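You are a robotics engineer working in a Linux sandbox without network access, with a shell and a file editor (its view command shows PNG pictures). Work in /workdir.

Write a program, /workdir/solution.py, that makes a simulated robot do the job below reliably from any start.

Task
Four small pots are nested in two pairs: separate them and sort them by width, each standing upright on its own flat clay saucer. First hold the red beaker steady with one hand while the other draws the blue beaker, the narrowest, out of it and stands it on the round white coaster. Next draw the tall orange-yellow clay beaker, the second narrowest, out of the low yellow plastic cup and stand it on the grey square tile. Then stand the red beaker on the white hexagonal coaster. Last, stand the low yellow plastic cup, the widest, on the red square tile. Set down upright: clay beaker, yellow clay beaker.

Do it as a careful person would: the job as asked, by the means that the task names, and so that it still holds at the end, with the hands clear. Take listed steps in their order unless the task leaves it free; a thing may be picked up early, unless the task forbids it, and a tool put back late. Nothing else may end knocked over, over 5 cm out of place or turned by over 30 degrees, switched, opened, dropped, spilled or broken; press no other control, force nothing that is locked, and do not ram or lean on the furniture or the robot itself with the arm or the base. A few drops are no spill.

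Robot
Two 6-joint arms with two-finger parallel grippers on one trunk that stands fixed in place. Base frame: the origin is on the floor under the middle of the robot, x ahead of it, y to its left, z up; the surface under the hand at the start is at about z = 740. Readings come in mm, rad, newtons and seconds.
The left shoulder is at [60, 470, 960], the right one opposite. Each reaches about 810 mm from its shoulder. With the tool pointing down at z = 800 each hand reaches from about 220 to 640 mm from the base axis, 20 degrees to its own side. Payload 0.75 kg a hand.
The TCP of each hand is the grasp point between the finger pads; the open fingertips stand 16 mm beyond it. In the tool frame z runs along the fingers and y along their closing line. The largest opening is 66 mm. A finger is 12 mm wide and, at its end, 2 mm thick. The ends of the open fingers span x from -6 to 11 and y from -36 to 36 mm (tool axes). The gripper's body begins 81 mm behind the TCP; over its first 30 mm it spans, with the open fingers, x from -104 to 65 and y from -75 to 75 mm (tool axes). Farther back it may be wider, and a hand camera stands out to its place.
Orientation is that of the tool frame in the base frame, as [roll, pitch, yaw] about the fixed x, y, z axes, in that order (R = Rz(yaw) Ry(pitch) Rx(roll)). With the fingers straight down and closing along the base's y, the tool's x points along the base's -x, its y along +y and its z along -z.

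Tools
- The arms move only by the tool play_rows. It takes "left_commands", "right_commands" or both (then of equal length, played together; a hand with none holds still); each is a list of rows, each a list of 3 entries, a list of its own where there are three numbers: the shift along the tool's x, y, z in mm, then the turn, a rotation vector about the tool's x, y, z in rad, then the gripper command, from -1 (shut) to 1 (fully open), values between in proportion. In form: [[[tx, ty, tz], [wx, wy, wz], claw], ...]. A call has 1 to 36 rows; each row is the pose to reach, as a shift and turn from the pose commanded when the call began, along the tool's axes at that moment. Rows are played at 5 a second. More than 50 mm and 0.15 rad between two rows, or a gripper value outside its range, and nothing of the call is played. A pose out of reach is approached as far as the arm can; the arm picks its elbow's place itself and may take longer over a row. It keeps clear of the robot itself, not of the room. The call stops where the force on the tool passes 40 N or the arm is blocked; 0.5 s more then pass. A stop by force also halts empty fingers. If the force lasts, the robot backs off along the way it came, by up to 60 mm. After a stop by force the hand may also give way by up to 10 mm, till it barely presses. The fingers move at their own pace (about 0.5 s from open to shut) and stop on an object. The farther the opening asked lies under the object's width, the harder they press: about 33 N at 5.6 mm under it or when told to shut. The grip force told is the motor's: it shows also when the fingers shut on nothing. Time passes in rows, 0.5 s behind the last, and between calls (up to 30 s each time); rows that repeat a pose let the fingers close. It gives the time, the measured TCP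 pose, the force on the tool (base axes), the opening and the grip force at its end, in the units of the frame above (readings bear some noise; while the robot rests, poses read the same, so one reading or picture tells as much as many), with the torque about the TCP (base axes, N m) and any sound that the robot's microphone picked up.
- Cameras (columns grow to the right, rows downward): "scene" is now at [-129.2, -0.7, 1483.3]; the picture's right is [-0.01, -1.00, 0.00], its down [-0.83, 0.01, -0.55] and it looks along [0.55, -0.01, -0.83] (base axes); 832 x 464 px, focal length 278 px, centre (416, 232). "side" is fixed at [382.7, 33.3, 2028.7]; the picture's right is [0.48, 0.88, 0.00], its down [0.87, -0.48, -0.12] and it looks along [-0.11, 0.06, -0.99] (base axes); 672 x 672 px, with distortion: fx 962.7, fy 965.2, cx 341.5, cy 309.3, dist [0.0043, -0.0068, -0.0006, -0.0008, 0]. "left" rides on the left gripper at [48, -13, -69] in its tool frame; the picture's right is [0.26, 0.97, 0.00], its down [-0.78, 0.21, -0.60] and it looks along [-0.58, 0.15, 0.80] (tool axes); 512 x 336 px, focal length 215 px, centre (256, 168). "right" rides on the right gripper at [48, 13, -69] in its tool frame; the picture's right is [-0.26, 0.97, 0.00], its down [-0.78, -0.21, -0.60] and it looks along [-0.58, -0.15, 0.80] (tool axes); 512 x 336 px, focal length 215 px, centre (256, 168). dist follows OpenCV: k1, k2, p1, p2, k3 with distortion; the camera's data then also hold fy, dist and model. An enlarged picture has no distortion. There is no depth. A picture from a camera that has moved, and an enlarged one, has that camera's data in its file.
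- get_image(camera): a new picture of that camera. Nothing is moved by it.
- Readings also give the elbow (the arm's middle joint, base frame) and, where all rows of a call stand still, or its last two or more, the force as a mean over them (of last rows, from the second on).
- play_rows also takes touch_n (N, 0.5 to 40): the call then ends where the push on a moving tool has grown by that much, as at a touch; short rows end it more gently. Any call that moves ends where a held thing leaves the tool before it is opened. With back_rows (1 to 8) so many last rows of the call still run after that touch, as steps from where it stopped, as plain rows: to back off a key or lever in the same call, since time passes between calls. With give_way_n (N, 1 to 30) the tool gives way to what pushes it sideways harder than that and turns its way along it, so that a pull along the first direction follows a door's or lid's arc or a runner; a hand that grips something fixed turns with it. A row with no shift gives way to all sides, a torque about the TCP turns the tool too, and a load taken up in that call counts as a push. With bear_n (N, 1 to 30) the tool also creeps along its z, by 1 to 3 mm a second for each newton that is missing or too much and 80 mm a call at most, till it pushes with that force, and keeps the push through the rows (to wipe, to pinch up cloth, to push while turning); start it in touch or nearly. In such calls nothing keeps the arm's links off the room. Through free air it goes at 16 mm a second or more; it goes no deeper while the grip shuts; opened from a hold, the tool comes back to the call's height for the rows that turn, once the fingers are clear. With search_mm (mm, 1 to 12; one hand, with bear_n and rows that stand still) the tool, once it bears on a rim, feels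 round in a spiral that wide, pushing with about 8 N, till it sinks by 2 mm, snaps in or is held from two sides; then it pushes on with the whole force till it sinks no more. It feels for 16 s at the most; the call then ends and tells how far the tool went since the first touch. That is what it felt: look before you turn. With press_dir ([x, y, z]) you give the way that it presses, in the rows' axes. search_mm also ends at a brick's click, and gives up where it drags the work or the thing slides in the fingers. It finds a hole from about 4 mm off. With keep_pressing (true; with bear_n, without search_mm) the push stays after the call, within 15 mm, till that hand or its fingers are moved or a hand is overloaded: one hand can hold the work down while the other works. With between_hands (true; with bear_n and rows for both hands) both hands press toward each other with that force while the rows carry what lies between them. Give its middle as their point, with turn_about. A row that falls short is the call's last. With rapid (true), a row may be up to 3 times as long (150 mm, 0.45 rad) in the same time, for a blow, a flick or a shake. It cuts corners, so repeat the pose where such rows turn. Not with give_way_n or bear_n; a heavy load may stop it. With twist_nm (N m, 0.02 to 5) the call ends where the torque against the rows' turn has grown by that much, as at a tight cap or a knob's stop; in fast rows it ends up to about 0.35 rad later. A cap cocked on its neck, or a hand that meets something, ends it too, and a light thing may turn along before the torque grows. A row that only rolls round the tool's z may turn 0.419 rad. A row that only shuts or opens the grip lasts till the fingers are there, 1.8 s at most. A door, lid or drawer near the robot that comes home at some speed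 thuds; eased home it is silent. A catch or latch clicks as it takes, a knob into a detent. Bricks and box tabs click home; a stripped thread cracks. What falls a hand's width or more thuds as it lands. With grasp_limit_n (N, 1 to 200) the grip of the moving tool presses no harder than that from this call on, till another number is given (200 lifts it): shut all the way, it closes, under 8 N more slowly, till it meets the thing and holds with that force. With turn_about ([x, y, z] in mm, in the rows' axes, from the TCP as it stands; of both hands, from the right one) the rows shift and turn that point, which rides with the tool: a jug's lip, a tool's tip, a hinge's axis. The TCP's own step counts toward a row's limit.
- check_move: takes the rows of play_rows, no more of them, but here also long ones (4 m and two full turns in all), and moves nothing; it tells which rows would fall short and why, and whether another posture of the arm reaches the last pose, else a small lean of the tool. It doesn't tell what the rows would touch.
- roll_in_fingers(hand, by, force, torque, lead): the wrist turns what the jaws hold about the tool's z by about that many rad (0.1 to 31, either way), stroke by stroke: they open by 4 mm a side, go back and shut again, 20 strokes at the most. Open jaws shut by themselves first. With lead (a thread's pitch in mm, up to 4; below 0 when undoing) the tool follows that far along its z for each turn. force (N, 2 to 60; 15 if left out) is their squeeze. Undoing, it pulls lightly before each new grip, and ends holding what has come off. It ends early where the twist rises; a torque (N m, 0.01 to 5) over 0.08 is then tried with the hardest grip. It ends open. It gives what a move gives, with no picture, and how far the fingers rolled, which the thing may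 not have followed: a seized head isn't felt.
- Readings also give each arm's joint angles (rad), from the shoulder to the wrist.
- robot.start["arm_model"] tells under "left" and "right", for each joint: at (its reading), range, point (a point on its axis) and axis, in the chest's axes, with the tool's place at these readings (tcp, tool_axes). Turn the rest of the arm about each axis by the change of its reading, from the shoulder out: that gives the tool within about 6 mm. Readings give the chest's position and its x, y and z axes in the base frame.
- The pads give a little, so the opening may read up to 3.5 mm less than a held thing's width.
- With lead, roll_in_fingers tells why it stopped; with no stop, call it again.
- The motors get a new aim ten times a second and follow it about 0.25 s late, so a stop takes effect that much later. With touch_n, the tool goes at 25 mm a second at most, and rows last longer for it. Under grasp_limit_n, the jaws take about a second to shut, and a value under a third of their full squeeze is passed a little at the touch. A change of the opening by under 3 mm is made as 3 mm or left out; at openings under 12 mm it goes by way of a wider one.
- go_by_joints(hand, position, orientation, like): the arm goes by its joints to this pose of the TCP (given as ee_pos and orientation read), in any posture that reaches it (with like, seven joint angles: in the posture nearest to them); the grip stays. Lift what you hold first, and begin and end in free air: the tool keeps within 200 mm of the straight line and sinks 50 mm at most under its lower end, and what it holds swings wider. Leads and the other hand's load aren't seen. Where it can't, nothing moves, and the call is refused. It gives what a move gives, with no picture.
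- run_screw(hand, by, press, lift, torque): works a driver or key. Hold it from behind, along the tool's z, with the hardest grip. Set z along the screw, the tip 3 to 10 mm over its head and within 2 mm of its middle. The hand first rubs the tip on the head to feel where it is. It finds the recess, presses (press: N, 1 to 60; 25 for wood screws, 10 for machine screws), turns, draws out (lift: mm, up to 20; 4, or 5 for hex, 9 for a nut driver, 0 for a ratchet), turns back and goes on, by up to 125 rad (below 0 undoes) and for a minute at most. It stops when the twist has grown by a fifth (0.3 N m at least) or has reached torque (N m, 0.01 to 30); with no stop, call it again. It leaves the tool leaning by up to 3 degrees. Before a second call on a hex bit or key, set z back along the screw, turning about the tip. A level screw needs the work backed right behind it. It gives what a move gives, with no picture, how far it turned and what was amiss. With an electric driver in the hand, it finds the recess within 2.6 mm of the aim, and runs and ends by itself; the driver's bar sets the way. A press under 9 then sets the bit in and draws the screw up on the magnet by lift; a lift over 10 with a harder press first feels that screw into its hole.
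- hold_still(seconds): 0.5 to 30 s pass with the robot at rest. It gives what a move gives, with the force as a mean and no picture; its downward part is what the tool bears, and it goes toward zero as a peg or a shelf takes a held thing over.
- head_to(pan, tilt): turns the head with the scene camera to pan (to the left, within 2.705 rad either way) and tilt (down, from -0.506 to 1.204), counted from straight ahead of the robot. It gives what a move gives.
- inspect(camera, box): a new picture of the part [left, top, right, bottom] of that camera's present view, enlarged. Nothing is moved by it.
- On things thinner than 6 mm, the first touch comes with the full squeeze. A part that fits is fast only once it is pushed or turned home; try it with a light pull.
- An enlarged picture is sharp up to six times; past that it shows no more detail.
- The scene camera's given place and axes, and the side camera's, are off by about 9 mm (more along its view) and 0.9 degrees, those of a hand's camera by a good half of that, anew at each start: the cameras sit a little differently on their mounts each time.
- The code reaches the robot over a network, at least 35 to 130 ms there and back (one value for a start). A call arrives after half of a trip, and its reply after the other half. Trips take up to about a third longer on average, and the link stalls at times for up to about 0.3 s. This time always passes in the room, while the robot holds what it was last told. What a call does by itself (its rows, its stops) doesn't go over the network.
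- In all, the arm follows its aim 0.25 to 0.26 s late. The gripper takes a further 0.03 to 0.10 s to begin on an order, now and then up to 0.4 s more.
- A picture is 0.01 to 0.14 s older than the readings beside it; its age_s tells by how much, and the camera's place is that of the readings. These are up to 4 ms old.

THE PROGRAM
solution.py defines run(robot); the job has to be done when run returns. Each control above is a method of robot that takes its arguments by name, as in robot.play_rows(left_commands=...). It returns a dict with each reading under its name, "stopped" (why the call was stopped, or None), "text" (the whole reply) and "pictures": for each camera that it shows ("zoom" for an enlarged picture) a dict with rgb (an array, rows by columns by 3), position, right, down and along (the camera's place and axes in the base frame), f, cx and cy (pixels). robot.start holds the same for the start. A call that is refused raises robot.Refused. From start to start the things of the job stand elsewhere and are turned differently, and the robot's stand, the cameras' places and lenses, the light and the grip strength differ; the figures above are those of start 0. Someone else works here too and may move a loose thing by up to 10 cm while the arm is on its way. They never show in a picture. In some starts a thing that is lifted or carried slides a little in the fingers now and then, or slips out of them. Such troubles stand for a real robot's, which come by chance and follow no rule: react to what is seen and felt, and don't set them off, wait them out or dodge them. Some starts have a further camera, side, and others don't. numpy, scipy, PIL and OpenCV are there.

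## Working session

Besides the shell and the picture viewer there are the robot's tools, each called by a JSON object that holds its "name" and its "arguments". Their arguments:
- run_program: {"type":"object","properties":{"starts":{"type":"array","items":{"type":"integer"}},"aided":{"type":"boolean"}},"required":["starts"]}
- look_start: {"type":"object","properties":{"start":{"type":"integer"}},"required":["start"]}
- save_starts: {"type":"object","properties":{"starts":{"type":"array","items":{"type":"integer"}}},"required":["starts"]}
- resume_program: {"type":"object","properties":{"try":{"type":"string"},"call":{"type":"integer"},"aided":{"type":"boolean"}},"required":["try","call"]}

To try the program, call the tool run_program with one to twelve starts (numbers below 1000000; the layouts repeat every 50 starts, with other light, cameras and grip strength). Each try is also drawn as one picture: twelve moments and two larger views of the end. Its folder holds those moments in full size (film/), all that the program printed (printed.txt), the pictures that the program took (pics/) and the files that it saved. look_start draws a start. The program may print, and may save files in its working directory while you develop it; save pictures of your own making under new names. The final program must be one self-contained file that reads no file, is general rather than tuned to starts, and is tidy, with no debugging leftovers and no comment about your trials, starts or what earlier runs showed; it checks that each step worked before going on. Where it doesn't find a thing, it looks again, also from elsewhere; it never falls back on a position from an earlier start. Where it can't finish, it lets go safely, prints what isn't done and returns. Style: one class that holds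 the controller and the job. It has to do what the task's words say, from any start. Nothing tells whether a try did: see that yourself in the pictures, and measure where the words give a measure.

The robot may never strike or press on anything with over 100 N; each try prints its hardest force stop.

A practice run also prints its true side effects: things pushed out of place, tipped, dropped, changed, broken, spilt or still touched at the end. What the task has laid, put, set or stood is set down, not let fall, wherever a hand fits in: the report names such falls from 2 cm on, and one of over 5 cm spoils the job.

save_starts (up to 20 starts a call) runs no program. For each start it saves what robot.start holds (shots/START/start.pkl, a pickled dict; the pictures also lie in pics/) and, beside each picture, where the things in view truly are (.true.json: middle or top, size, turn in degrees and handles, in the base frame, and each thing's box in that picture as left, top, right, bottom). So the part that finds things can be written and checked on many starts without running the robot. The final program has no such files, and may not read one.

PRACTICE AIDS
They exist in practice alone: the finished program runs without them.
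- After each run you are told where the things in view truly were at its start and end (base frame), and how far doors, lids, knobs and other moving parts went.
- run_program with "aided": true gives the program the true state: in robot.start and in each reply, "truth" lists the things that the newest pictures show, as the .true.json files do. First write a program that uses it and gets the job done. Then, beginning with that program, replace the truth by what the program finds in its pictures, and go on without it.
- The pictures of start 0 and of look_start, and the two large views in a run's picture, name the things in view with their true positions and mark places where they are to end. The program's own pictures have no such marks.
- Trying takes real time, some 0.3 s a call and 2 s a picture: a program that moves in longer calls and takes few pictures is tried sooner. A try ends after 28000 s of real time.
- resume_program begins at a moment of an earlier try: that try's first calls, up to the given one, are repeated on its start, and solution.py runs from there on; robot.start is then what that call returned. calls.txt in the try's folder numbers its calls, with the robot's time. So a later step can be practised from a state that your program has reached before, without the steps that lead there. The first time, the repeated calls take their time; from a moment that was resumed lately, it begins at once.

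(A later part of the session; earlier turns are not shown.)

{"name": "run_program", "arguments": {"starts": [16,17,18,19,20,21,22,23,24,25,26,27], "aided": true}}

```text
start 16: the program ran to its end; ended at 366 s after 267 calls; force stops 0; side effects: none; picture: runs/012_start16/film.png
truly, at the start (base frame, mm): red clay beaker middle [369.0, 90.0, 767.0], turned -90.0 degrees; blue clay beaker middle [370.0, 90.0, 781.0], turned -90.0 degrees; round clay coaster middle [369.0, 255.0, 743.0], turned -58.0 degrees; yellow clay beaker middle [370.0, -110.0, 775.0], turned -90.0 degrees; damp clay tile middle [417.0, -218.0, 743.0], turned -18.0 degrees; hexagonal clay coaster middle [478.0, 56.0, 743.0], turned -18.0 degrees; yellow slip cup middle [370.0, -110.0, 756.0], turned -90.0 degrees; red clay ornament middle [488.0, -69.0, 743.0], turned -12.0 degrees; wheel speed dial middle [645.0, 230.0, 794.0], turned to 0.0 degrees (shut 0.0, open 120.0); dry clay vase middle [605.0, -70.0, 780.0], turned -90.0 degrees
truly, at the end (base frame, mm): red clay beaker middle [476.0, 55.0, 773.0], turned -91.0 degrees; blue clay beaker middle [370.0, 254.0, 782.0], turned -110.0 degrees; round clay coaster middle [369.0, 255.0, 743.0], turned -58.0 degrees; yellow clay beaker middle [419.0, -218.0, 778.0], turned -110.0 degrees; damp clay tile middle [417.0, -218.0, 743.0], turned -18.0 degrees; hexagonal clay coaster middle [478.0, 56.0, 743.0], turned -18.0 degrees; yellow slip cup middle [490.0, -67.0, 763.0], turned -93.0 degrees; red clay ornament middle [488.0, -69.0, 743.0], turned -12.0 degrees; kitchen scale tare button middle [584.0, 385.0, 759.0], slid to -0.0 (shut 0.0, open 2.0); lump of soft clay middle [620.0, -315.0, 766.0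]; canvas board middle [645.0, -320.0, 746.0], turned -90.0 degrees; kitchen scale middle [670.0, 440.0, 749.0], turned -90.0 degrees; wheel speed dial middle [645.0, 230.0, 794.0], turned to 0.0 degrees (shut 0.0, open 120.0)
truly, parts that move: wheel speed dial turns from 0 (shut) to 120 (open) degrees: 0 at the start, 0 to 0 on the way, 0 at the end; kitchen scale tare button slides from 0 (shut) to 2 (open) mm: -0 at the start, -0 to -0 on the way, -0 at the end; wheel head turns from 0 (shut) to 180 (open) degrees: 0 at the start, 0 to 0 on the way, 0 at the end; top drawer slides from 0 (shut) to 304 (open) mm: 0 at the start, 0 to 0 on the way, 0 at the end
the yellow plastic cup is no longer where it was

start 17: the program ran to its end; ended at 332 s after 230 calls; force stops 0; side effects: none; picture: runs/012_start17/film.png
truly, at the start (base frame, mm): red clay beaker middle [369.0, 90.0, 767.0], turned -90.0 degrees; blue clay beaker middle [370.0, 90.0, 781.0], turned -90.0 degrees; round clay coaster middle [421.0, 232.0, 743.0], turned -91.0 degrees; yellow clay beaker middle [370.0, -110.0, 775.0], turned -90.0 degrees; damp clay tile middle [497.0, -177.0, 743.0], turned 144.0 degrees; hexagonal clay coaster middle [363.0, 5.0, 743.0], turned 2.0 degrees; yellow slip cup middle [370.0, -110.0, 756.0], turned -90.0 degrees; red clay ornament middle [517.0, -16.0, 743.0], turned 78.0 degrees; dry clay vase middle [605.0, -70.0, 780.0], turned -90.0 degrees; wheel speed dial middle [645.0, 230.0, 794.0], turned to 0.0 degrees (shut 0.0, open 120.0); ware board middle [645.0, 5.0, 744.0], turned -90.0 degrees; lump of soft clay middle [620.0, -315.0, 766.0]; kitchen scale tare button middle [584.0, 385.0, 759.0], slid to -0.0 (shut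 0.0, open 2.0); damp clay cup middle [690.0, 85.0, 774.0], turned -90.0 degrees; unpainted clay star middle [698.0, -76.0, 752.0], turned -90.0 degrees
truly, at the end (base frame, mm): red clay beaker middle [364.0, 4.0, 773.0], turned -100.0 degrees; blue clay beaker middle [422.0, 231.0, 782.0], turned -110.0 degrees; round clay coaster middle [421.0, 232.0, 743.0], turned -91.0 degrees; yellow clay beaker middle [496.0, -176.0, 778.0], turned -100.0 degrees; damp clay tile middle [497.0, -177.0, 743.0], turned 144.0 degrees; hexagonal clay coaster middle [363.0, 5.0, 743.0], turned 2.0 degrees; yellow slip cup middle [521.0, -14.0, 763.0], turned -149.0 degrees; red clay ornament middle [518.0, -15.0, 743.0], turned 78.0 degrees; kitchen scale tare button middle [584.0, 385.0, 759.0], slid to -0.0 (shut 0.0, open 2.0); lump of soft clay middle [620.0, -315.0, 766.0]; canvas board middle [645.0, -320.0, 746.0], turned -90.0 degrees; kitchen scale middle [670.0, 440.0, 749.0], turned -90.0 degrees; wheel speed dial middle [645.0, 230.0, 794.0], turned to 0.0 degrees (shut 0.0, open 120.0)
truly, parts that move: wheel speed dial turns from 0 (shut) to 120 (open) degrees: 0 at the start, 0 to 0 on the way, 0 at the end; kitchen scale tare button slides from 0 (shut) to 2 (open) mm: -0 at the start, -0 to -0 on the way, -0 at the end; wheel head turns from 0 (shut) to 180 (open) degrees: 0 at the start, 0 to 0 on the way, 0 at the end; top drawer slides from 0 (shut) to 304 (open) mm: 0 at the start, 0 to 0 on the way, 0 at the end

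start 18: the program ran to its end; ended at 402 s after 257 calls; force stops 0; side effects: none; picture: runs/012_start18/film.png
truly, at the start (base frame, mm): red clay beaker middle [319.0, 190.0, 767.0], turned -90.0 degrees; blue clay beaker middle [320.0, 189.0, 781.0], turned -90.0 degrees; round clay coaster middle [438.0, 348.0, 743.0], turned -178.0 degrees; yellow clay beaker middle [320.0, -10.0, 775.0], turned -90.0 degrees; damp clay tile middle [411.0, -120.0, 743.0], turned 69.0 degrees; hexagonal clay coaster middle [466.0, 150.0, 743.0], turned -87.0 degrees; yellow slip cup middle [320.0, -10.0, 756.0], turned -90.0 degrees; red clay ornament middle [422.0, 18.0, 743.0], turned 10.0 degrees; dry clay vase middle [555.0, 30.0, 780.0], turned -90.0 degrees; wheel speed dial middle [595.0, 330.0, 794.0], turned to 0.0 degrees (shut 0.0, open 120.0); lump of soft clay middle [570.0, -216.0, 766.0]; wheel head middle [700.0, 330.0, 838.0], turned to 0.0 degrees (shut 0.0, open 180.0); canvas board middle [595.0, -220.0, 746.0], turned -90.0 degrees; damp clay cup middle [640.0, 185.0, 774.0], turned -90.0 degrees; ware board middle [595.0, 105.0, 744.0], turned -90.0 degrees; mini pottery wheel middle [670.0, 330.0, 787.0], turned -90.0 degrees
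truly, at the end (base frame, mm): red clay beaker middle [464.0, 150.0, 773.0], turned -81.0 degrees; blue clay beaker middle [438.0, 348.0, 782.0], turned -69.0 degrees; round clay coaster middle [438.0, 348.0, 743.0], turned -178.0 degrees; yellow clay beaker middle [411.0, -121.0, 778.0], turned -102.0 degrees; damp clay tile middle [411.0, -120.0, 743.0], turned 69.0 degrees; hexagonal clay coaster middle [466.0, 149.0, 743.0], turned -87.0 degrees; yellow slip cup middle [424.0, 15.0, 763.0], turned -80.0 degrees; red clay ornament middle [422.0, 18.0, 743.0], turned 10.0 degrees; kitchen scale tare button middle [534.0, 485.0, 759.0], slid to -0.0 (shut 0.0, open 2.0); wheel speed dial middle [595.0, 330.0, 794.0], turned to 0.0 degrees (shut 0.0, open 120.0); sanding sponge middle [592.0, -578.0, 753.0]; lump of soft clay middle [570.0, -216.0, 766.0]; kitchen scale middle [620.0, 540.0, 749.0], turned -90.0 degrees; wheel head middle [700.0, 330.0, 838.0], turned to 0.0 degrees (shut 0.0, open 180.0); canvas board middle [595.0, -220.0, 746.0], turned -90.0 degrees; mini pottery wheel middle [670.0, 330.0, 787.0], turned -90.0 degrees
truly, parts that move: wheel speed dial turns from 0 (shut) to 120 (open) degrees: 0 at the start, 0 to 0 on the way, 0 at the end; wheel head turns from 0 (shut) to 180 (open) degrees: 0 at the start, 0 to 0 on the way, 0 at the end; kitchen scale tare button slides from 0 (shut) to 2 (open) mm: -0 at the start, -0 to -0 on the way, -0 at the end; top drawer slides from 0 (shut) to 304 (open) mm: 0 at the start, 0 to 0 on the way, 0 at the end
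the orange-yellow clay beaker or its saucer is out of reach

start 19: the program ran to its end; ended at 324 s after 233 calls; force stops 0; side effects: none; picture: runs/012_start19/film.png
truly, at the start (base frame, mm): red clay beaker middle [319.0, 190.0, 767.0], turned -90.0 degrees; blue clay beaker middle [320.0, 190.0, 781.0], turned -90.0 degrees; round clay coaster middle [307.0, 284.0, 743.0], turned 52.0 degrees; yellow clay beaker middle [320.0, -10.0, 775.0], turned -90.0 degrees; damp clay tile middle [344.0, -167.0, 743.0], turned 30.0 degrees; hexagonal clay coaster middle [416.0, 91.0, 743.0], turned -57.0 degrees; yellow slip cup middle [320.0, -10.0, 756.0], turned -90.0 degrees; red clay ornament middle [299.0, 93.0, 743.0], turned -97.0 degrees; wheel speed dial middle [595.0, 330.0, 794.0], turned to 0.0 degrees (shut 0.0, open 120.0); dry clay vase middle [555.0, 30.0, 780.0], turned -90.0 degrees; lump of soft clay middle [570.0, -215.0, 766.0]; damp clay cup middle [640.0, 185.0, 774.0], turned -90.0 degrees; wheel head middle [700.0, 330.0, 838.0], turned to 0.0 degrees (shut 0.0, open 180.0); mini pottery wheel middle [670.0, 330.0, 787.0], turned -90.0 degrees; ware board middle [595.0, 105.0, 744.0], turned -90.0 degrees; canvas board middle [595.0, -220.0, 746.0], turned -90.0 degrees
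truly, at the end (base frame, mm): red clay beaker middle [416.0, 91.0, 773.0], turned -120.0 degrees; blue clay beaker middle [308.0, 284.0, 782.0], turned -101.0 degrees; round clay coaster middle [307.0, 284.0, 743.0], turned 52.0 degrees; yellow clay beaker middle [344.0, -166.0, 778.0], turned -109.0 degrees; damp clay tile middle [344.0, -167.0, 743.0], turned 30.0 degrees; hexagonal clay coaster middle [416.0, 91.0, 743.0], turned -57.0 degrees; yellow slip cup middle [302.0, 93.0, 763.0], turned -110.0 degrees; red clay ornament middle [299.0, 93.0, 743.0], turned -97.0 degrees; kitchen scale tare button middle [534.0, 485.0, 759.0], slid to -0.0 (shut 0.0, open 2.0); wheel speed dial middle [595.0, 330.0, 794.0], turned to 0.0 degrees (shut 0.0, open 120.0); sanding sponge middle [593.0, -577.0, 753.0]; kitchen scale middle [620.0, 540.0, 749.0], turned -90.0 degrees; lump of soft clay middle [570.0, -215.0, 766.0]; wheel head middle [700.0, 330.0, 838.0], turned to 0.0 degrees (shut 0.0, open 180.0); mini pottery wheel middle [670.0, 330.0, 787.0], turned -90.0 degrees; canvas board middle [595.0, -220.0, 746.0], turned -90.0 degrees
truly, parts that move: wheel speed dial turns from 0 (shut) to 120 (open) degrees: 0 at the start, 0 to 0 on the way, 0 at the end; wheel head turns from 0 (shut) to 180 (open) degrees: 0 at the start, 0 to 0 on the way, 0 at the end; kitchen scale tare button slides from 0 (shut) to 2 (open) mm: -0 at the start, -0 to -0 on the way, -0 at the end; top drawer slides from 0 (shut) to 304 (open) mm: 0 at the start, 0 to 0 on the way, 0 at the end

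start 20: the program ran to its end; ended at 325 s after 232 calls; force stops 0; side effects: none; picture: runs/012_start20/film.png
truly, at the start (base frame, mm): red clay beaker middle [319.0, 140.0, 767.0], turned -90.0 degrees; blue clay beaker middle [320.0, 140.0, 781.0], turned -90.0 degrees; round clay coaster middle [471.0, 233.0, 743.0], turned -97.0 degrees; yellow clay beaker middle [320.0, -60.0, 775.0], turned -90.0 degrees; damp clay tile middle [369.0, -152.0, 743.0], turned 61.0 degrees; hexagonal clay coaster middle [414.0, 69.0, 743.0], turned -2.0 degrees; yellow slip cup middle [320.0, -60.0, 756.0], turned -90.0 degrees; red clay ornament middle [409.0, -21.0, 743.0], turned -47.0 degrees; dry clay vase middle [555.0, -20.0, 780.0], turned -90.0 degrees; wheel speed dial middle [595.0, 280.0, 794.0], turned to 0.0 degrees (shut 0.0, open 120.0); ware board middle [595.0, 55.0, 744.0], turned -90.0 degrees; damp clay cup middle [640.0, 135.0, 774.0], turned -90.0 degrees; damp clay bowl middle [642.0, 50.0, 762.0], turned -90.0 degrees; wheel head middle [700.0, 280.0, 838.0], turned to 0.0 degrees (shut 0.0, open 180.0); unpainted clay star middle [648.0, -26.0, 752.0], turned -90.0 degrees; mini pottery wheel middle [670.0, 280.0, 787.0], turned -90.0 degrees
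truly, at the end (base frame, mm): red clay beaker middle [413.0, 70.0, 773.0], turned -69.0 degrees; blue clay beaker middle [471.0, 235.0, 782.0], turned -71.0 degrees; round clay coaster middle [471.0, 233.0, 743.0], turned -98.0 degrees; yellow clay beaker middle [370.0, -152.0, 778.0], turned -102.0 degrees; damp clay tile middle [369.0, -152.0, 743.0], turned 61.0 degrees; hexagonal clay coaster middle [414.0, 69.0, 743.0], turned -2.0 degrees; yellow slip cup middle [410.0, -21.0, 763.0], turned -81.0 degrees; red clay ornament middle [409.0, -21.0, 743.0], turned -47.0 degrees; kitchen scale tare button middle [534.0, 435.0, 759.0], slid to -0.0 (shut 0.0, open 2.0); wheel speed dial middle [595.0, 280.0, 794.0], turned to 0.0 degrees (shut 0.0, open 120.0); lump of soft clay middle [570.0, -265.0, 766.0]; kitchen scale middle [620.0, 490.0, 749.0], turned -90.0 degrees; canvas board middle [595.0, -270.0, 746.0], turned -90.0 degrees; sanding sponge middle [593.0, -627.0, 753.0]; clay roller middle [655.0, -270.0, 765.0], turned -90.0 degrees; wheel head middle [700.0, 280.0, 838.0], turned to 0.0 degrees (shut 0.0, open 180.0)
truly, parts that move: wheel speed dial turns from 0 (shut) to 120 (open) degrees: 0 at the start, 0 to 0 on the way, 0 at the end; wheel head turns from 0 (shut) to 180 (open) degrees: 0 at the start, 0 to 0 on the way, 0 at the end; kitchen scale tare button slides from 0 (shut) to 2 (open) mm: -0 at the start, -0 to -0 on the way, -0 at the end; top drawer slides from 0 (shut) to 304 (open) mm: 0 at the start, 0 to 0 on the way, 0 at the end

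start 21: the program ran to its end; ended at 390 s after 286 calls; force stops 0; side effects: hex tile was pushed out of place; picture: runs/012_start21/film.png
truly, at the start (base frame, mm): red clay beaker middle [269.0, 140.0, 767.0], turned -90.0 degrees; blue clay beaker middle [270.0, 140.0, 781.0], turned -90.0 degrees; round clay coaster middle [336.0, 325.0, 743.0], turned -158.0 degrees; yellow clay beaker middle [270.0, -60.0, 775.0], turned -90.0 degrees; damp clay tile middle [395.0, -104.0, 743.0], turned -8.0 degrees; hexagonal clay coaster middle [398.0, 202.0, 743.0], turned -39.0 degrees; yellow slip cup middle [270.0, -60.0, 756.0], turned -90.0 degrees; red clay ornament middle [416.0, -8.0, 743.0], turned 24.0 degrees; wheel speed dial middle [545.0, 280.0, 794.0], turned to 0.0 degrees (shut 0.0, open 120.0); kitchen scale tare button middle [484.0, 435.0, 759.0], slid to -0.0 (shut 0.0, open 2.0); dry clay vase middle [505.0, -20.0, 780.0], turned -90.0 degrees; wheel head middle [650.0, 280.0, 838.0], turned to 0.0 degrees (shut 0.0, open 180.0); mini pottery wheel middle [620.0, 280.0, 787.0], turned -90.0 degrees; kitchen scale middle [570.0, 490.0, 749.0], turned -90.0 degrees; lump of soft clay middle [520.0, -265.0, 766.0]; ware board middle [545.0, 55.0, 744.0], turned -90.0 degrees
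truly, at the end (base frame, mm): red clay beaker middle [448.0, 229.0, 773.0], turned -168.0 degrees; blue clay beaker middle [337.0, 324.0, 782.0], turned -100.0 degrees; round clay coaster middle [336.0, 325.0, 743.0], turned -158.0 degrees; yellow clay beaker middle [392.0, -100.0, 778.0], turned -110.0 degrees; damp clay tile middle [395.0, -104.0, 743.0], turned -8.0 degrees; hexagonal clay coaster middle [449.0, 228.0, 743.0], turned -54.0 degrees; yellow slip cup middle [417.0, -11.0, 763.0], turned -40.0 degrees; red clay ornament middle [416.0, -8.0, 743.0], turned 24.0 degrees; kitchen scale tare button middle [484.0, 435.0, 759.0], slid to -0.0 (shut 0.0, open 2.0); wheel speed dial middle [545.0, 280.0, 794.0], turned to 0.0 degrees (shut 0.0, open 120.0); kitchen scale middle [570.0, 490.0, 749.0], turned -90.0 degrees; lump of soft clay middle [520.0, -265.0, 766.0]; canvas board middle [545.0, -270.0, 746.0], turned -90.0 degrees; sanding sponge middle [543.0, -627.0, 753.0]; wheel head middle [650.0, 280.0, 838.0], turned to 0.0 degrees (shut 0.0, open 180.0); mini pottery wheel middle [620.0, 280.0, 787.0], turned -90.0 degrees
truly, parts that move: wheel speed dial turns from 0 (shut) to 120 (open) degrees: 0 at the start, 0 to 0 on the way, 0 at the end; kitchen scale tare button slides from 0 (shut) to 2 (open) mm: -0 at the start, -0 to -0 on the way, -0 at the end; wheel head turns from 0 (shut) to 180 (open) degrees: 0 at the start, 0 to 0 on the way, 0 at the end
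the white hexagonal coaster is no longer where it was

start 22: the program ran to its end; ended at 402 s after 285 calls; force stops 0; side effects: none; picture: runs/012_start22/film.png
truly, at the start (base frame, mm): red clay beaker middle [269.0, 190.0, 767.0], turned -90.0 degrees; blue clay beaker middle [270.0, 189.0, 781.0], turned -90.0 degrees; round clay coaster middle [384.0, 282.0, 743.0], turned -58.0 degrees; yellow clay beaker middle [270.0, -10.0, 775.0], turned -90.0 degrees; damp clay tile middle [352.0, -130.0, 743.0], turned 177.0 degrees; hexagonal clay coaster middle [374.0, 128.0, 743.0], turned 29.0 degrees; yellow slip cup middle [270.0, -10.0, 756.0], turned -90.0 degrees; red clay ornament middle [384.0, 23.0, 743.0], turned 143.0 degrees; wheel speed dial middle [545.0, 330.0, 794.0], turned to 0.0 degrees (shut 0.0, open 120.0); wheel head middle [650.0, 330.0, 838.0], turned to 0.0 degrees (shut 0.0, open 180.0); mini pottery wheel middle [620.0, 330.0, 787.0], turned -90.0 degrees; kitchen scale tare button middle [484.0, 485.0, 759.0], slid to -0.0 (shut 0.0, open 2.0); damp clay cup middle [590.0, 185.0, 774.0], turned -90.0 degrees; ware board middle [545.0, 105.0, 744.0], turned -90.0 degrees; dry clay vase middle [505.0, 30.0, 780.0], turned -90.0 degrees; damp clay bowl middle [592.0, 100.0, 762.0], turned -90.0 degrees
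truly, at the end (base frame, mm): red clay beaker middle [374.0, 128.0, 773.0], turned -19.0 degrees; blue clay beaker middle [384.0, 282.0, 782.0], turned -62.0 degrees; round clay coaster middle [384.0, 282.0, 743.0], turned -58.0 degrees; yellow clay beaker middle [351.0, -129.0, 778.0], turned -167.0 degrees; damp clay tile middle [352.0, -130.0, 743.0], turned 177.0 degrees; hexagonal clay coaster middle [374.0, 128.0, 743.0], turned 29.0 degrees; yellow slip cup middle [385.0, 25.0, 763.0], turned -159.0 degrees; red clay ornament middle [384.0, 23.0, 743.0], turned 143.0 degrees; kitchen scale tare button middle [484.0, 485.0, 759.0], slid to -0.0 (shut 0.0, open 2.0); wheel speed dial middle [545.0, 330.0, 794.0], turned to 0.0 degrees (shut 0.0, open 120.0); kitchen scale middle [570.0, 540.0, 749.0], turned -90.0 degrees; sanding sponge middle [542.0, -578.0, 753.0]; wheel head middle [650.0, 330.0, 838.0], turned to 0.0 degrees (shut 0.0, open 180.0); lump of soft clay middle [520.0, -216.0, 766.0]; mini pottery wheel middle [620.0, 330.0, 787.0], turned -90.0 degrees; canvas board middle [545.0, -220.0, 746.0], turned -90.0 degrees
truly, parts that move: wheel speed dial turns from 0 (shut) to 120 (open) degrees: 0 at the start, 0 to 0 on the way, 0 at the end; wheel head turns from 0 (shut) to 180 (open) degrees: 0 at the start, 0 to 0 on the way, 0 at the end; kitchen scale tare button slides from 0 (shut) to 2 (open) mm: -0 at the start, -0 to -0 on the way, -0 at the end; top drawer slides from 0 (shut) to 304 (open) mm: 0 at the start, 0 to 0 on the way, 0 at the end
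pped: stopped in row 10 (right hand): the held thing left the tool; the commanded pose is now the measured one

start 23: the program ran to its end; ended at 335 s after 241 calls; force stops 0; side effects: none; picture: runs/012_start23/film.png
truly, at the start (base frame, mm): red clay beaker middle [319.0, 140.0, 767.0], turned -90.0 degrees; blue clay beaker middle [320.0, 139.0, 781.0], turned -90.0 degrees; round clay coaster middle [399.0, 239.0, 743.0], turned 64.0 degrees; yellow clay beaker middle [320.0, -60.0, 775.0], turned -90.0 degrees; damp clay tile middle [374.0, -247.0, 743.0], turned 165.0 degrees; hexagonal clay coaster middle [466.0, 72.0, 743.0], turned -4.0 degrees; yellow slip cup middle [320.0, -60.0, 756.0], turned -90.0 degrees; red clay ornament middle [490.0, -111.0, 743.0], turned -63.0 degrees; wheel speed dial middle [595.0, 280.0, 794.0], turned to 0.0 degrees (shut 0.0, open 120.0); damp clay cup middle [640.0, 135.0, 774.0], turned -90.0 degrees; dry clay vase middle [555.0, -20.0, 780.0], turned -90.0 degrees; ware board middle [595.0, 55.0, 744.0], turned -90.0 degrees; wheel head middle [700.0, 280.0, 838.0], turned to 0.0 degrees (shut 0.0, open 180.0); kitchen scale tare button middle [534.0, 435.0, 759.0], slid to -0.0 (shut 0.0, open 2.0); mini pottery wheel middle [670.0, 280.0, 787.0], turned -90.0 degrees; damp clay bowl middle [642.0, 50.0, 762.0], turned -90.0 degrees
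truly, at the end (base frame, mm): red clay beaker middle [464.0, 72.0, 773.0], turned -91.0 degrees; blue clay beaker middle [399.0, 239.0, 782.0], turned -108.0 degrees; round clay coaster middle [399.0, 239.0, 743.0], turned 64.0 degrees; yellow clay beaker middle [373.0, -247.0, 778.0], turned -100.0 degrees; damp clay tile middle [374.0, -247.0, 743.0], turned 165.0 degrees; hexagonal clay coaster middle [466.0, 72.0, 743.0], turned -4.0 degrees; yellow slip cup middle [493.0, -110.0, 763.0], turned -99.0 degrees; red clay ornament middle [490.0, -111.0, 743.0], turned -63.0 degrees; kitchen scale tare button middle [534.0, 435.0, 759.0], slid to -0.0 (shut 0.0, open 2.0); wheel speed dial middle [595.0, 280.0, 794.0], turned to 0.0 degrees (shut 0.0, open 120.0); lump of soft clay middle [570.0, -266.0, 766.0]; kitchen scale middle [620.0, 490.0, 749.0], turned -90.0 degrees; canvas board middle [595.0, -270.0, 746.0], turned -90.0 degrees; sanding sponge middle [592.0, -628.0, 753.0]; wheel head middle [700.0, 280.0, 838.0], turned to 0.0 degrees (shut 0.0, open 180.0); mini pottery wheel middle [670.0, 280.0, 787.0], turned -90.0 degrees
truly, parts that move: wheel speed dial turns from 0 (shut) to 120 (open) degrees: 0 at the start, 0 to 0 on the way, 0 at the end; wheel head turns from 0 (shut) to 180 (open) degrees: 0 at the start, 0 to 0 on the way, 0 at the end; kitchen scale tare button slides from 0 (shut) to 2 (open) mm: -0 at the start, -0 to -0 on the way, -0 at the end; top drawer slides from 0 (shut) to 304 (open) mm: 0 at the start, 0 to 0 on the way, 0 at the end

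start 24: the program ran to its end; ended at 315 s after 223 calls; force stops 0; side effects: none; picture: runs/012_start24/film.png
truly, at the start (base frame, mm): red clay beaker middle [319.0, 90.0, 767.0], turned -90.0 degrees; blue clay beaker middle [320.0, 89.0, 781.0], turned -90.0 degrees; round clay coaster middle [313.0, 193.0, 743.0], turned 3.0 degrees; yellow clay beaker middle [320.0, -110.0, 775.0], turned -90.0 degrees; damp clay tile middle [448.0, -276.0, 743.0], turned -59.0 degrees; hexagonal clay coaster middle [443.0, -50.0, 743.0], turned 105.0 degrees; yellow slip cup middle [320.0, -110.0, 756.0], turned -90.0 degrees; red clay ornament middle [321.0, -16.0, 743.0], turned -115.0 degrees; dry clay vase middle [555.0, -70.0, 780.0], turned -90.0 degrees; wheel speed dial middle [595.0, 230.0, 794.0], turned to 0.0 degrees (shut 0.0, open 120.0); ware board middle [595.0, 5.0, 744.0], turned -90.0 degrees; damp clay cup middle [640.0, 85.0, 774.0], turned -90.0 degrees; damp clay bowl middle [642.0, 0.0, 762.0], turned -90.0 degrees; wheel head middle [700.0, 230.0, 838.0], turned to 0.0 degrees (shut 0.0, open 180.0); mini pottery wheel middle [670.0, 230.0, 787.0], turned -90.0 degrees; unpainted clay star middle [648.0, -76.0, 752.0], turned -90.0 degrees
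truly, at the end (base frame, mm): red clay beaker middle [443.0, -51.0, 773.0], turned -110.0 degrees; blue clay beaker middle [312.0, 192.0, 782.0], turned -121.0 degrees; round clay coaster middle [313.0, 193.0, 743.0], turned 3.0 degrees; yellow clay beaker middle [446.0, -276.0, 778.0], turned -100.0 degrees; damp clay tile middle [448.0, -276.0, 743.0], turned -59.0 degrees; hexagonal clay coaster middle [443.0, -50.0, 743.0], turned 105.0 degrees; yellow slip cup middle [322.0, -16.0, 763.0], turned -84.0 degrees; red clay ornament middle [321.0, -16.0, 743.0], turned -115.0 degrees; kitchen scale tare button middle [534.0, 385.0, 759.0], slid to -0.0 (shut 0.0, open 2.0); lump of soft clay middle [570.0, -316.0, 766.0]; canvas board middle [595.0, -320.0, 746.0], turned -90.0 degrees; kitchen scale middle [620.0, 440.0, 749.0], turned -90.0 degrees; wheel speed dial middle [595.0, 230.0, 794.0], turned to 0.0 degrees (shut 0.0, open 120.0); clay roller middle [655.0, -320.0, 765.0], turned -90.0 degrees; sanding sponge middle [592.0, -678.0, 753.0]; wheel head middle [700.0, 230.0, 838.0], turned to 0.0 degrees (shut 0.0, open 180.0)
truly, parts that move: wheel speed dial turns from 0 (shut) to 120 (open) degrees: 0 at the start, 0 to 0 on the way, 0 at the end; wheel head turns from 0 (shut) to 180 (open) degrees: 0 at the start, 0 to 0 on the way, 0 at the end; kitchen scale tare button slides from 0 (shut) to 2 (open) mm: -0 at the start, -0 to -0 on the way, -0 at the end; top drawer slides from 0 (shut) to 304 (open) mm: 0 at the start, 0 to 0 on the way, 0 at the end

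start 25: the program ran to its end; ended at 332 s after 225 calls; force stops 0; side effects: none; picture: runs/012_start25/film.png
truly, at the start (base frame, mm): red clay beaker middle [319.0, 90.0, 767.0], turned -90.0 degrees; blue clay beaker middle [320.0, 89.0, 781.0], turned -90.0 degrees; round clay coaster middle [381.0, 243.0, 743.0], turned -77.0 degrees; yellow clay beaker middle [320.0, -110.0, 775.0], turned -90.0 degrees; damp clay tile middle [288.0, -200.0, 743.0], turned -160.0 degrees; hexagonal clay coaster middle [450.0, 43.0, 743.0], turned 106.0 degrees; yellow slip cup middle [320.0, -110.0, 756.0], turned -90.0 degrees; red clay ornament middle [313.0, -5.0, 743.0], turned 69.0 degrees; dry clay vase middle [555.0, -70.0, 780.0], turned -90.0 degrees; wheel speed dial middle [595.0, 230.0, 794.0], turned to 0.0 degrees (shut 0.0, open 120.0); lump of soft clay middle [570.0, -316.0, 766.0]; kitchen scale tare button middle [534.0, 385.0, 759.0], slid to -0.0 (shut 0.0, open 2.0)
truly, at the end (base frame, mm): red clay beaker middle [449.0, 43.0, 773.0], turned -90.0 degrees; blue clay beaker middle [382.0, 242.0, 782.0], turned -111.0 degrees; round clay coaster middle [381.0, 243.0, 743.0], turned -77.0 degrees; yellow clay beaker middle [288.0, -199.0, 778.0], turned -93.0 degrees; damp clay tile middle [288.0, -200.0, 743.0], turned -160.0 degrees; hexagonal clay coaster middle [450.0, 43.0, 743.0], turned 106.0 degrees; yellow slip cup middle [314.0, -7.0, 763.0], turned -109.0 degrees; red clay ornament middle [313.0, -5.0, 743.0], turned 69.0 degrees; kitchen scale tare button middle [534.0, 385.0, 759.0], slid to -0.0 (shut 0.0, open 2.0); lump of soft clay middle [570.0, -316.0, 766.0]; canvas board middle [595.0, -320.0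, 746.0], turned -90.0 degrees; kitchen scale middle [620.0, 440.0, 749.0], turned -90.0 degrees; wheel speed dial middle [595.0, 230.0, 794.0], turned to 0.0 degrees (shut 0.0, open 120.0); clay roller middle [655.0, -320.0, 765.0], turned -90.0 degrees; sanding sponge middle [592.0, -678.0, 753.0]
truly, parts that move: wheel speed dial turns from 0 (shut) to 120 (open) degrees: 0 at the start, 0 to 0 on the way, 0 at the end; kitchen scale tare button slides from 0 (shut) to 2 (open) mm: -0 at the start, -0 to -0 on the way, -0 at the end; wheel head turns from 0 (shut) to 180 (open) degrees: 0 at the start, 0 to 0 on the way, 0 at the end

start 26: the program ran to its end; ended at 330 s after 239 calls; force stops 0; side effects: none; picture: runs/012_start26/film.png
truly, at the start (base frame, mm): red clay beaker middle [319.0, 140.0, 767.0], turned -90.0 degrees; blue clay beaker middle [320.0, 140.0, 781.0], turned -90.0 degrees; round clay coaster middle [455.0, 330.0, 743.0], turned 122.0 degrees; yellow clay beaker middle [320.0, -60.0, 775.0], turned -90.0 degrees; damp clay tile middle [418.0, -207.0, 743.0], turned 57.0 degrees; hexagonal clay coaster middle [406.0, 164.0, 743.0], turned -96.0 degrees; yellow slip cup middle [320.0, -60.0, 756.0], turned -90.0 degrees; red clay ornament middle [464.0, -49.0, 743.0], turned -36.0 degrees; wheel speed dial middle [595.0, 280.0, 794.0], turned to 0.0 degrees (shut 0.0, open 120.0); dry clay vase middle [555.0, -20.0, 780.0], turned -90.0 degrees; damp clay cup middle [640.0, 135.0, 774.0], turned -90.0 degrees; lump of soft clay middle [570.0, -265.0, 766.0]; ware board middle [595.0, 55.0, 744.0], turned -90.0 degrees; wheel head middle [700.0, 280.0, 838.0], turned to 0.0 degrees (shut 0.0, open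 180.0); mini pottery wheel middle [670.0, 280.0, 787.0], turned -90.0 degrees; damp clay bowl middle [642.0, 50.0, 762.0], turned -90.0 degrees
truly, at the end (base frame, mm): red clay beaker middle [407.0, 163.0, 773.0], turned -69.0 degrees; blue clay beaker middle [454.0, 328.0, 782.0], turned -79.0 degrees; round clay coaster middle [455.0, 330.0, 743.0], turned 122.0 degrees; yellow clay beaker middle [419.0, -206.0, 778.0], turned -120.0 degrees; damp clay tile middle [418.0, -207.0, 743.0], turned 57.0 degrees; hexagonal clay coaster middle [406.0, 164.0, 743.0], turned -96.0 degrees; yellow slip cup middle [468.0, -48.0, 763.0], turned -79.0 degrees; red clay ornament middle [464.0, -49.0, 743.0], turned -36.0 degrees; kitchen scale tare button middle [534.0, 435.0, 759.0], slid to -0.0 (shut 0.0, open 2.0); wheel speed dial middle [595.0, 280.0, 794.0], turned to 0.0 degrees (shut 0.0, open 120.0); lump of soft clay middle [570.0, -265.0, 766.0]; kitchen scale middle [620.0, 490.0, 749.0], turned -90.0 degrees; canvas board middle [595.0, -270.0, 746.0], turned -90.0 degrees; sanding sponge middle [593.0, -627.0, 753.0]; wheel head middle [700.0, 280.0, 838.0], turned to 0.0 degrees (shut 0.0, open 180.0); clay roller middle [655.0, -270.0, 765.0], turned -90.0 degrees
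truly, parts that move: wheel speed dial turns from 0 (shut) to 120 (open) degrees: 0 at the start, 0 to 0 on the way, 0 at the end; wheel head turns from 0 (shut) to 180 (open) degrees: 0 at the start, 0 to 0 on the way, 0 at the end; kitchen scale tare button slides from 0 (shut) to 2 (open) mm: -0 at the start, -0 to -0 on the way, -0 at the end; top drawer slides from 0 (shut) to 304 (open) mm: 0 at the start, 0 to 0 on the way, 0 at the end

start 27: the program ran to its end; ended at 350 s after 249 calls; force stops 0; side effects: none; picture: runs/012_start27/film.png
truly, at the start (base frame, mm): red clay beaker middle [319.0, 140.0, 767.0], turned -90.0 degrees; blue clay beaker middle [320.0, 140.0, 781.0], turned -90.0 degrees; round clay coaster middle [285.0, 253.0, 743.0], turned -63.0 degrees; yellow clay beaker middle [320.0, -60.0, 775.0], turned -90.0 degrees; damp clay tile middle [290.0, -161.0, 743.0], turned 12.0 degrees; hexagonal clay coaster middle [434.0, 159.0, 743.0], turned -169.0 degrees; yellow slip cup middle [320.0, -60.0, 756.0], turned -90.0 degrees; red clay ornament middle [396.0, -12.0, 743.0], turned -174.0 degrees; wheel speed dial middle [595.0, 280.0, 794.0], turned to 0.0 degrees (shut 0.0, open 120.0); dry clay vase middle [555.0, -20.0, 780.0], turned -90.0 degrees; kitchen scale tare button middle [534.0, 435.0, 759.0], slid to -0.0 (shut 0.0, open 2.0); wheel head middle [700.0, 280.0, 838.0], turned to 0.0 degrees (shut 0.0, open 180.0); lump of soft clay middle [570.0, -265.0, 766.0]; mini pottery wheel middle [670.0, 280.0, 787.0], turned -90.0 degrees; damp clay cup middle [640.0, 135.0, 774.0], turned -90.0 degrees; ware board middle [595.0, 55.0, 744.0], turned -90.0 degrees
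truly, at the end (base frame, mm): red clay beaker middle [432.0, 158.0, 773.0], turned -90.0 degrees; blue clay beaker middle [286.0, 252.0, 782.0], turned -131.0 degrees; round clay coaster middle [285.0, 253.0, 743.0], turned -63.0 degrees; yellow clay beaker middle [290.0, -160.0, 778.0], turned -101.0 degrees; damp clay tile middle [290.0, -161.0, 743.0], turned 12.0 degrees; hexagonal clay coaster middle [434.0, 159.0, 743.0], turned -169.0 degrees; yellow slip cup middle [398.0, -10.0, 763.0], turned -87.0 degrees; red clay ornament middle [396.0, -12.0, 743.0], turned -174.0 degrees; kitchen scale tare button middle [534.0, 435.0, 759.0], slid to -0.0 (shut 0.0, open 2.0); wheel speed dial middle [595.0, 280.0, 794.0], turned to 0.0 degrees (shut 0.0, open 120.0); lump of soft clay middle [570.0, -265.0, 766.0]; kitchen scale middle [620.0, 490.0, 749.0], turned -90.0 degrees; canvas board middle [595.0, -270.0, 746.0], turned -90.0 degrees; sanding sponge middle [593.0, -627.0, 753.0]; wheel head middle [700.0, 280.0, 838.0], turned to 0.0 degrees (shut 0.0, open 180.0); clay roller middle [655.0, -270.0, 765.0], turned -90.0 degrees
truly, parts that move: wheel speed dial turns from 0 (shut) to 120 (open) degrees: 0 at the start, 0 to 0 on the way, 0 at the end; kitchen scale tare button slides from 0 (shut) to 2 (open) mm: -0 at the start, -0 to -0 on the way, -0 at the end; wheel head turns from 0 (shut) to 180 (open) degrees: 0 at the start, 0 to 0 on the way, 0 at the end; top drawer slides from 0 (shut) to 304 (open) mm: 0 at the start, 0 to 0 on the way, 0 at the end
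the yellow plastic cup is no longer where it was
```

```bash
cd /workdir; python3 summ.py 012
```

```text
012_start16 267 off 1 2 2 3 nomatch 0 sup [0.78 0.81] settle6 1
      216:yellow moved [-27.  52.   0.]
      [219 309s] PRINT the yellow plastic cup is no longer where it was
012_start17 230 off 1 1 1 3 nomatch 0 sup [0.78 0.79] settle6 0
012_start18 257 off 0 1 2 4 nomatch 3 sup [0.62 0.71] settle6 1
      [110 193s] PRINT the orange-yellow clay beaker or its saucer is out of reach
012_start19 233 off 1 1 0 3 nomatch 5 sup [0.69 0.76] settle6 2
012_start20 232 off 2 1 1 1 nomatch 4 sup [0.58 0.6 ] settle6 0
012_start21 286 off 1 5 1 3 nomatch 7 sup [0.75 0.77] settle6 1
      161:hexagon moved [50. 26.  0.]
      [173 251s] PRINT the white hexagonal coaster is no longer where it was
012_start22 285 off 0 1 0 2 nomatch 15 sup [0.67 0.72] settle6 2
      135:STOP stopped in row 10 (right hand): the held thing left the tool; the comm
      [135 210s] PRINT the right arm was stopped: stopped in row 10 (right hand): the held thing left the tool; the commanded 
012_start23 241 off 0 1 2 3 nomatch 3 sup [0.8  0.81] settle6 1
012_start24 223 off 1 2 1 1 nomatch 2 sup [0.8  0.83] settle6 0
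012_start25 225 off 1 1 1 2 nomatch 4 sup [0.68 0.7 ] settle6 0
012_start26 239 off 2 1 1 4 nomatch 8 sup [0.69 0.7 ] settle6 1
012_start27 249 off 1 1 2 3 nomatch 3 sup [0.68 0.76] settle6 2
      194:yellow moved [-26.  58.   0.]
      195:yellow moved [-3.  6.  0.]
      [198 286s] PRINT the yellow plastic cup is no longer where it was
```

```bash
cd /workdir; awk -F'[][ ]' '$2>=140 && $2<=215' runs/012_start21/log.txt | cut -c1-190; cat runs/012_start21/printed.txt; ls runs/012_start21
```

```text
[140 215s]   move left [264. 150. 836.] off [ 0.4 -0.2  0.8] 0.2 F [1.2, -3.6, 0.0]
[141 215s]   view left True [-0.8 -0.4  1. ]
[142 215s]   track red True shown 1.56 sup 0.89 err [ 0.4  3.4 -0.5] tilt 0.0/0
[143 218s]   move left [252. 157. 776.] off [-0.1 -0.6 -0.1] 0.2 F [-1.2, 2.4, -0.9]
[144 218s]   view left True [-0.8 -0.3  0. ]
[145 218s]   track red True shown 1.00 sup 0.86 err [ 0.6  2.9 -0.5] tilt 0.0/0
[147 222s]   settle left 2 off(tool) [-0.7  0.5 -0.7]
[148 223s]   move left [273. 144. 776.] off [ 1.3  1.2 -0.4] 0.4 F [1.5, -0.3, -0.2]
[152 229s]   settle left 4 off(tool) [0.8 0.5 0.6]
[153 229s]   view left True [-0.3  0.6 -0.8]
[154 229s]   track red True shown 1.01 sup 0.94 err [ 0.5  3.3 -0.5] tilt 0.0/0
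[155 232s]   fingers left 0 53.6 29.0
[155 232s] LIFT left red
[156 232s]   view left True [ 0.2 -0.3 -0.2]
[157 232s]     load red shown 0.90 sup 0.93 err [ 0.6  3.2 -1.5] tilt 0.8/0 in hand [ 6.5  1.1 35.8] foot z 739.0
[158 234s]   move left [272. 145. 797.] off [ 0.8 -0.4 -2.3] 0.2 F [3.7, -5.7, -2.1]
[159 234s]   view left True [-0.1 -0.1 -0.2]
[160 234s]     load red shown 1.00 sup 0.89 err [ 0.2  3.2 -1.8] tilt 1.4/0 in hand [ 6.6  1.3 35.7] foot z 758.7
[160 234s] SET_DOWN
[161 238s]   move left [397. 205. 805.] off [-3.4  2.7 -5.3] 0.9 F [4.5, -4.0, -5.3]
[162 238s]   view left True [-0.4 -0.7 -0.3]
[163 238s]     load red shown 1.28 sup 0.84 err [-2.4  1.8  0.3] tilt 3.9/4 in hand [ 8.  -0.9 52.8] foot z 746.9
[163 238s]   track hexagon True shown 0.11 sup 0.00 err [-51.5 -22.8   0.5] tilt 0.0/0
[164 241s]   move left [399. 204. 808.] off [ 0.5 -1.2  4.8] 0.6 F [-3.3, 3.7, -3.5]
[170 249s]   settle left 6 off(tool) [ 0.3 -0.5 -0.4]
[171 249s]   view left True [-0.2  0.  -1.1]
[172 249s]     load red shown 1.36 sup 0.88 err [-1.5  2.9 -2.1] tilt 1.2/0 in hand [ 7.5 -1.  54. ] foot z 753.4
[172 249s]   track hexagon False shown 1.18 sup 0.19 err [-60.9 -22.3   0.5] tilt 0.0/0
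[173 251s]   move left [398. 204. 823.] off [-0.9  1.6 -1. ] 0.5 F [0.2, 1.6, -2.3]
[173 251s] PRINT the white hexagonal coaster is no longer where it was
[173 251s] RESCUE left
[177 251s] SET_DOWN
[179 262s]   move left [368. 159. 816.] off [ 0.6  1.  -1.9] 0.4 F [-5.3, 4.3, -3.0]
[180 262s]   view left True [-0.8 -0.5  0.1]
[181 262s]     load red shown 1.39 sup 0.95 err [-1.4  2.1 -1.2] tilt 0.6/2 in hand [ 8.  -0.9 53.8] foot z 760.3
[182 264s]   move left [368. 158. 802.] off [ 0.1  0.2 -0.8] 0.1 F [1.8, -1.3, -1.4]
[183 264s]   view left True [ 0.5 -1.1  0.8]
[184 264s]     load red shown 1.32 sup 0.94 err [-2.2  1.4 -0.4] tilt 0.5/1 in hand [ 8.2 -0.9 53.7] foot z 748.1
[185 266s]   move left [369. 158. 798.] off [-0.8  0.5 -0.7] 0.2 F [2.9, -3.3, -0.9]
[186 268s]   settle left 1 off(tool) [-0.2  0.2  0.6]
[187 268s]   view left True [ 0.1 -0.1  0.4]
[188 268s]     load red shown 1.32 sup 0.92 err [-1.7  1.4 -0.8] tilt 0.2/1 in hand [ 8.2 -0.8 53.8] foot z 743.7
[189 270s]   move left [369. 159. 791.] off [ 1.2 -0.4  3.2] 0.4 F [-3.9, 4.3, 1.1]
[190 272s]   fingers left 66.0 66.1 0.1
[191 274s]   move left [370. 158. 840.] off [-0.  -0.3 -3.4] 0.5 F [5.6, -4.1, -1.6]
[192 280s]   move left [333. 429. 997.] off [-2.8  0.7 -3.2] 0.8 F [5.7, -2.7, 1.9]
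[192 280s] SURVEY
[196 280s] update 
[196 280s] PLAN red 3.8 left h-10 t20 c1.9 > left h0 t20 c1.8 
[196 280s] GRASP red
[197 287s]   move left [350. 163. 900.] off [1.4 1.5 2.8] 0.6 F [-2.4, 4.5, -3.4]
[198 287s]   view left True [ 0.8 -0.2  0.6]
[199 287s]   track red True shown 1.72 sup 0.93 err [-2.2  1.8 -0.5] tilt 0.0/0
[200 290s]   move left [350. 163. 833.] off [-0.7 -0.5 -1. ] 0.2 F [-4.0, 4.8, -3.8]
[201 290s]   view left True [-0.9 -0.4  0.8]
[202 290s]   track red True shown 1.21 sup 0.91 err [-2.3  2.1 -0.5] tilt 0.0/0
[203 292s]   settle left 1 off(tool) [-0.9 -0.2 -0.2]
[204 294s]   move left [347. 164. 777.] off [-0.1 -0.7  0.8] 0.2 F [-0.1, -0.9, -0.7]
[206 297s]   settle left 2 off(tool) [-0.2  0.3 -0.8]
[207 297s]   view left True [-0.3 -0.3 -0.2]
[208 297s]   track red True shown 1.05 sup 0.84 err [-2.1  1.8 -0.5] tilt 0.0/0
[209 299s]   move left [370. 160. 777.] off [-0.6 -0.1 -0.1] 0.3 F [-1.2, 3.0, -1.8]
[210 299s]   view left True [-0.2  0.1 -0.2]
[211 299s]   track red True shown 0.99 sup 0.83 err [-2.   1.8 -0.5] tilt 0.0/0
[212 302s]   fingers left 0 53.6 28.7
[212 302s] LIFT left red
[213 302s]   view left False [0. 0. 0.]
[214 302s]     load red shown 0.82 sup 0.86 err [-1.8  1.7 -0.9] tilt 0.9/0 in hand [12.3  0.3 35.8] foot z 739.6
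[215 304s]   move left [369. 160. 799.] off [-1.5  1.2 -3.3] 0.6 F [-0.9, -0.5, -3.4]
the white hexagonal coaster is no longer where it was
calls.txt
film
film.png
log.pkl
log.txt
pics
printed.txt
solution.py
```

```bash
cd /workdir; grep -n -A60 '^\[10[0-9] .*SURVEY' runs/012_start18/log.txt | cut -c1-170 | head -120
```

```text
109:[102 173s] SURVEY
110-[106 173s] update 
111-      red [314. 191. 740.] err [-6.4 -0.5 -0.5] tilt 0.0/0 
112-      blue [432. 346. 747.] err [-5.7 -1.6  0.3] tilt 0.0/0 
113-      yellow [311.  -9. 740.] err [-9.3  0.6  0.3] tilt 0.0/0 
114-      orange [337.  -9. 756.] err [-4.2  1.9  3. ] tilt 43.7/0 
115-      hexagon [458. 149. 740.] err [-8.2 -0.9  0.5] tilt 0.0/0 
116-      tile [413.  17. 740.] err [-8.6 -0.7  0.5] tilt 0.0/0 
117-      grey [ 401. -120.  740.] err [-10.4   0.3   0.5] tilt 0.0/0 
118-      round [431. 346. 740.] err [-6.9 -1.7  0.5] tilt 0.0/0
119-[106 173s] EXAMINE orange
120-[107 182s]   move right [408. -62. 862.] off [ 2.4 -0.4  2.6] 0.9 F [-10.4, -11.6, -4.8]
121-[108 182s]   view right True [-0.6  0.1 -0.2]
122-[110 193s]   move right [ 333. -429.  997.] off [-0.5  1.3 -3.5] 0.7 F [2.0, 1.4, -3.4]
123-[110 193s] PLAN orange False
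124-[110 193s] DETOUR orange
125-[110 193s] PLAN orange False
126-[110 193s] PLAN orange False
127-[110 193s] PLAN orange False
128-[110 193s] PLAN orange False
129-[110 193s] PLAN orange False
130-[110 193s] PLAN orange False
131-[110 193s] PLAN yellow False
132-[110 193s] PLAN yellow False
133-[110 193s] PLAN yellow False
134-[110 193s] PLAN yellow False
135-[110 193s] PLAN yellow False
136-[110 193s] PLAN yellow False
137-[110 193s] PLAN red 2.3 left h-110 t20 c1.0 > left h-120 t20 c1.1 
138-[110 193s] PLAN orange False
139-[110 193s] PLAN red 2.9 left h-110 t20 c1.0 > left h-110 t20 c1.7 
140-[110 193s] PLAN orange False
141-[110 193s] PLAN red 2.2 left h-110 t20 c1.0 > left h-120 t20 c1.0 
142-[110 193s] PLAN orange False
143-[110 193s] PLAN red 5.5 left h-100 t20 c1.2 > left h-50 t20 c3.7 
144-[110 193s] PLAN orange False
145-[110 193s] PLAN red 5.9 left h-110 t20 c1.0 > left h-100 t20 c4.7 
146-[110 193s] PLAN orange False
147-[110 193s] PLAN red 5.2 left h-100 t30 c1.3 > left h-60 t30 c3.5 
148-[110 193s] PLAN orange False
149-[110 193s] PLAN blue 2.9 left h-60 t20 c1.3 > left h-110 t20 c1.0 
150-[110 193s] PLAN orange False
151-[110 193s] PLAN blue 3.2 left h-40 t10 c0.9 > left h-70 t10 c1.6 
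152-[110 193s] PLAN orange False
153-[110 193s] PLAN blue 2.4 left h-10 t10 c0.6 > left h-30 t10 c1.3 
154-[110 193s] PLAN orange False
155-[110 193s] PLAN blue 3.7 left h-60 t20 c1.3 > left h-80 t20 c2.2 
156-[110 193s] PLAN orange False
157-[110 193s] PLAN blue 4.5 left h-60 t30 c1.4 > left h-110 t30 c2.5 
158-[110 193s] PLAN orange False
159-[110 193s] PLAN blue 4.1 left h-60 t40 c1.6 > left h-50 t40 c2.3 
160-[110 193s] PLAN orange False
161-[110 193s] PRINT the orange-yellow clay beaker or its saucer is out of reach
162-[110 193s] SURVEY
163-[114 193s] update 
164-      red [314. 192. 740.] err [-6.2 -0.5 -0.5] tilt 0.0/0 
165-      blue [433. 347. 747.] err [-5.5 -1.5  0.3] tilt 0.0/0 
166-      yellow [311. -10. 740.] err [-8.8  0.3  0.3] tilt 0.0/0 
167-      orange [309.  -5. 744.] err [-11.    4.9  -0.1] tilt 0.0/0 
168-      hexagon [458. 149. 740.] err [-7.8 -0.8  0.5] tilt 0.0/0 
169-      tile [414.  17. 740.] err [-8.2 -0.7  0.5] tilt 0.0/0 
```

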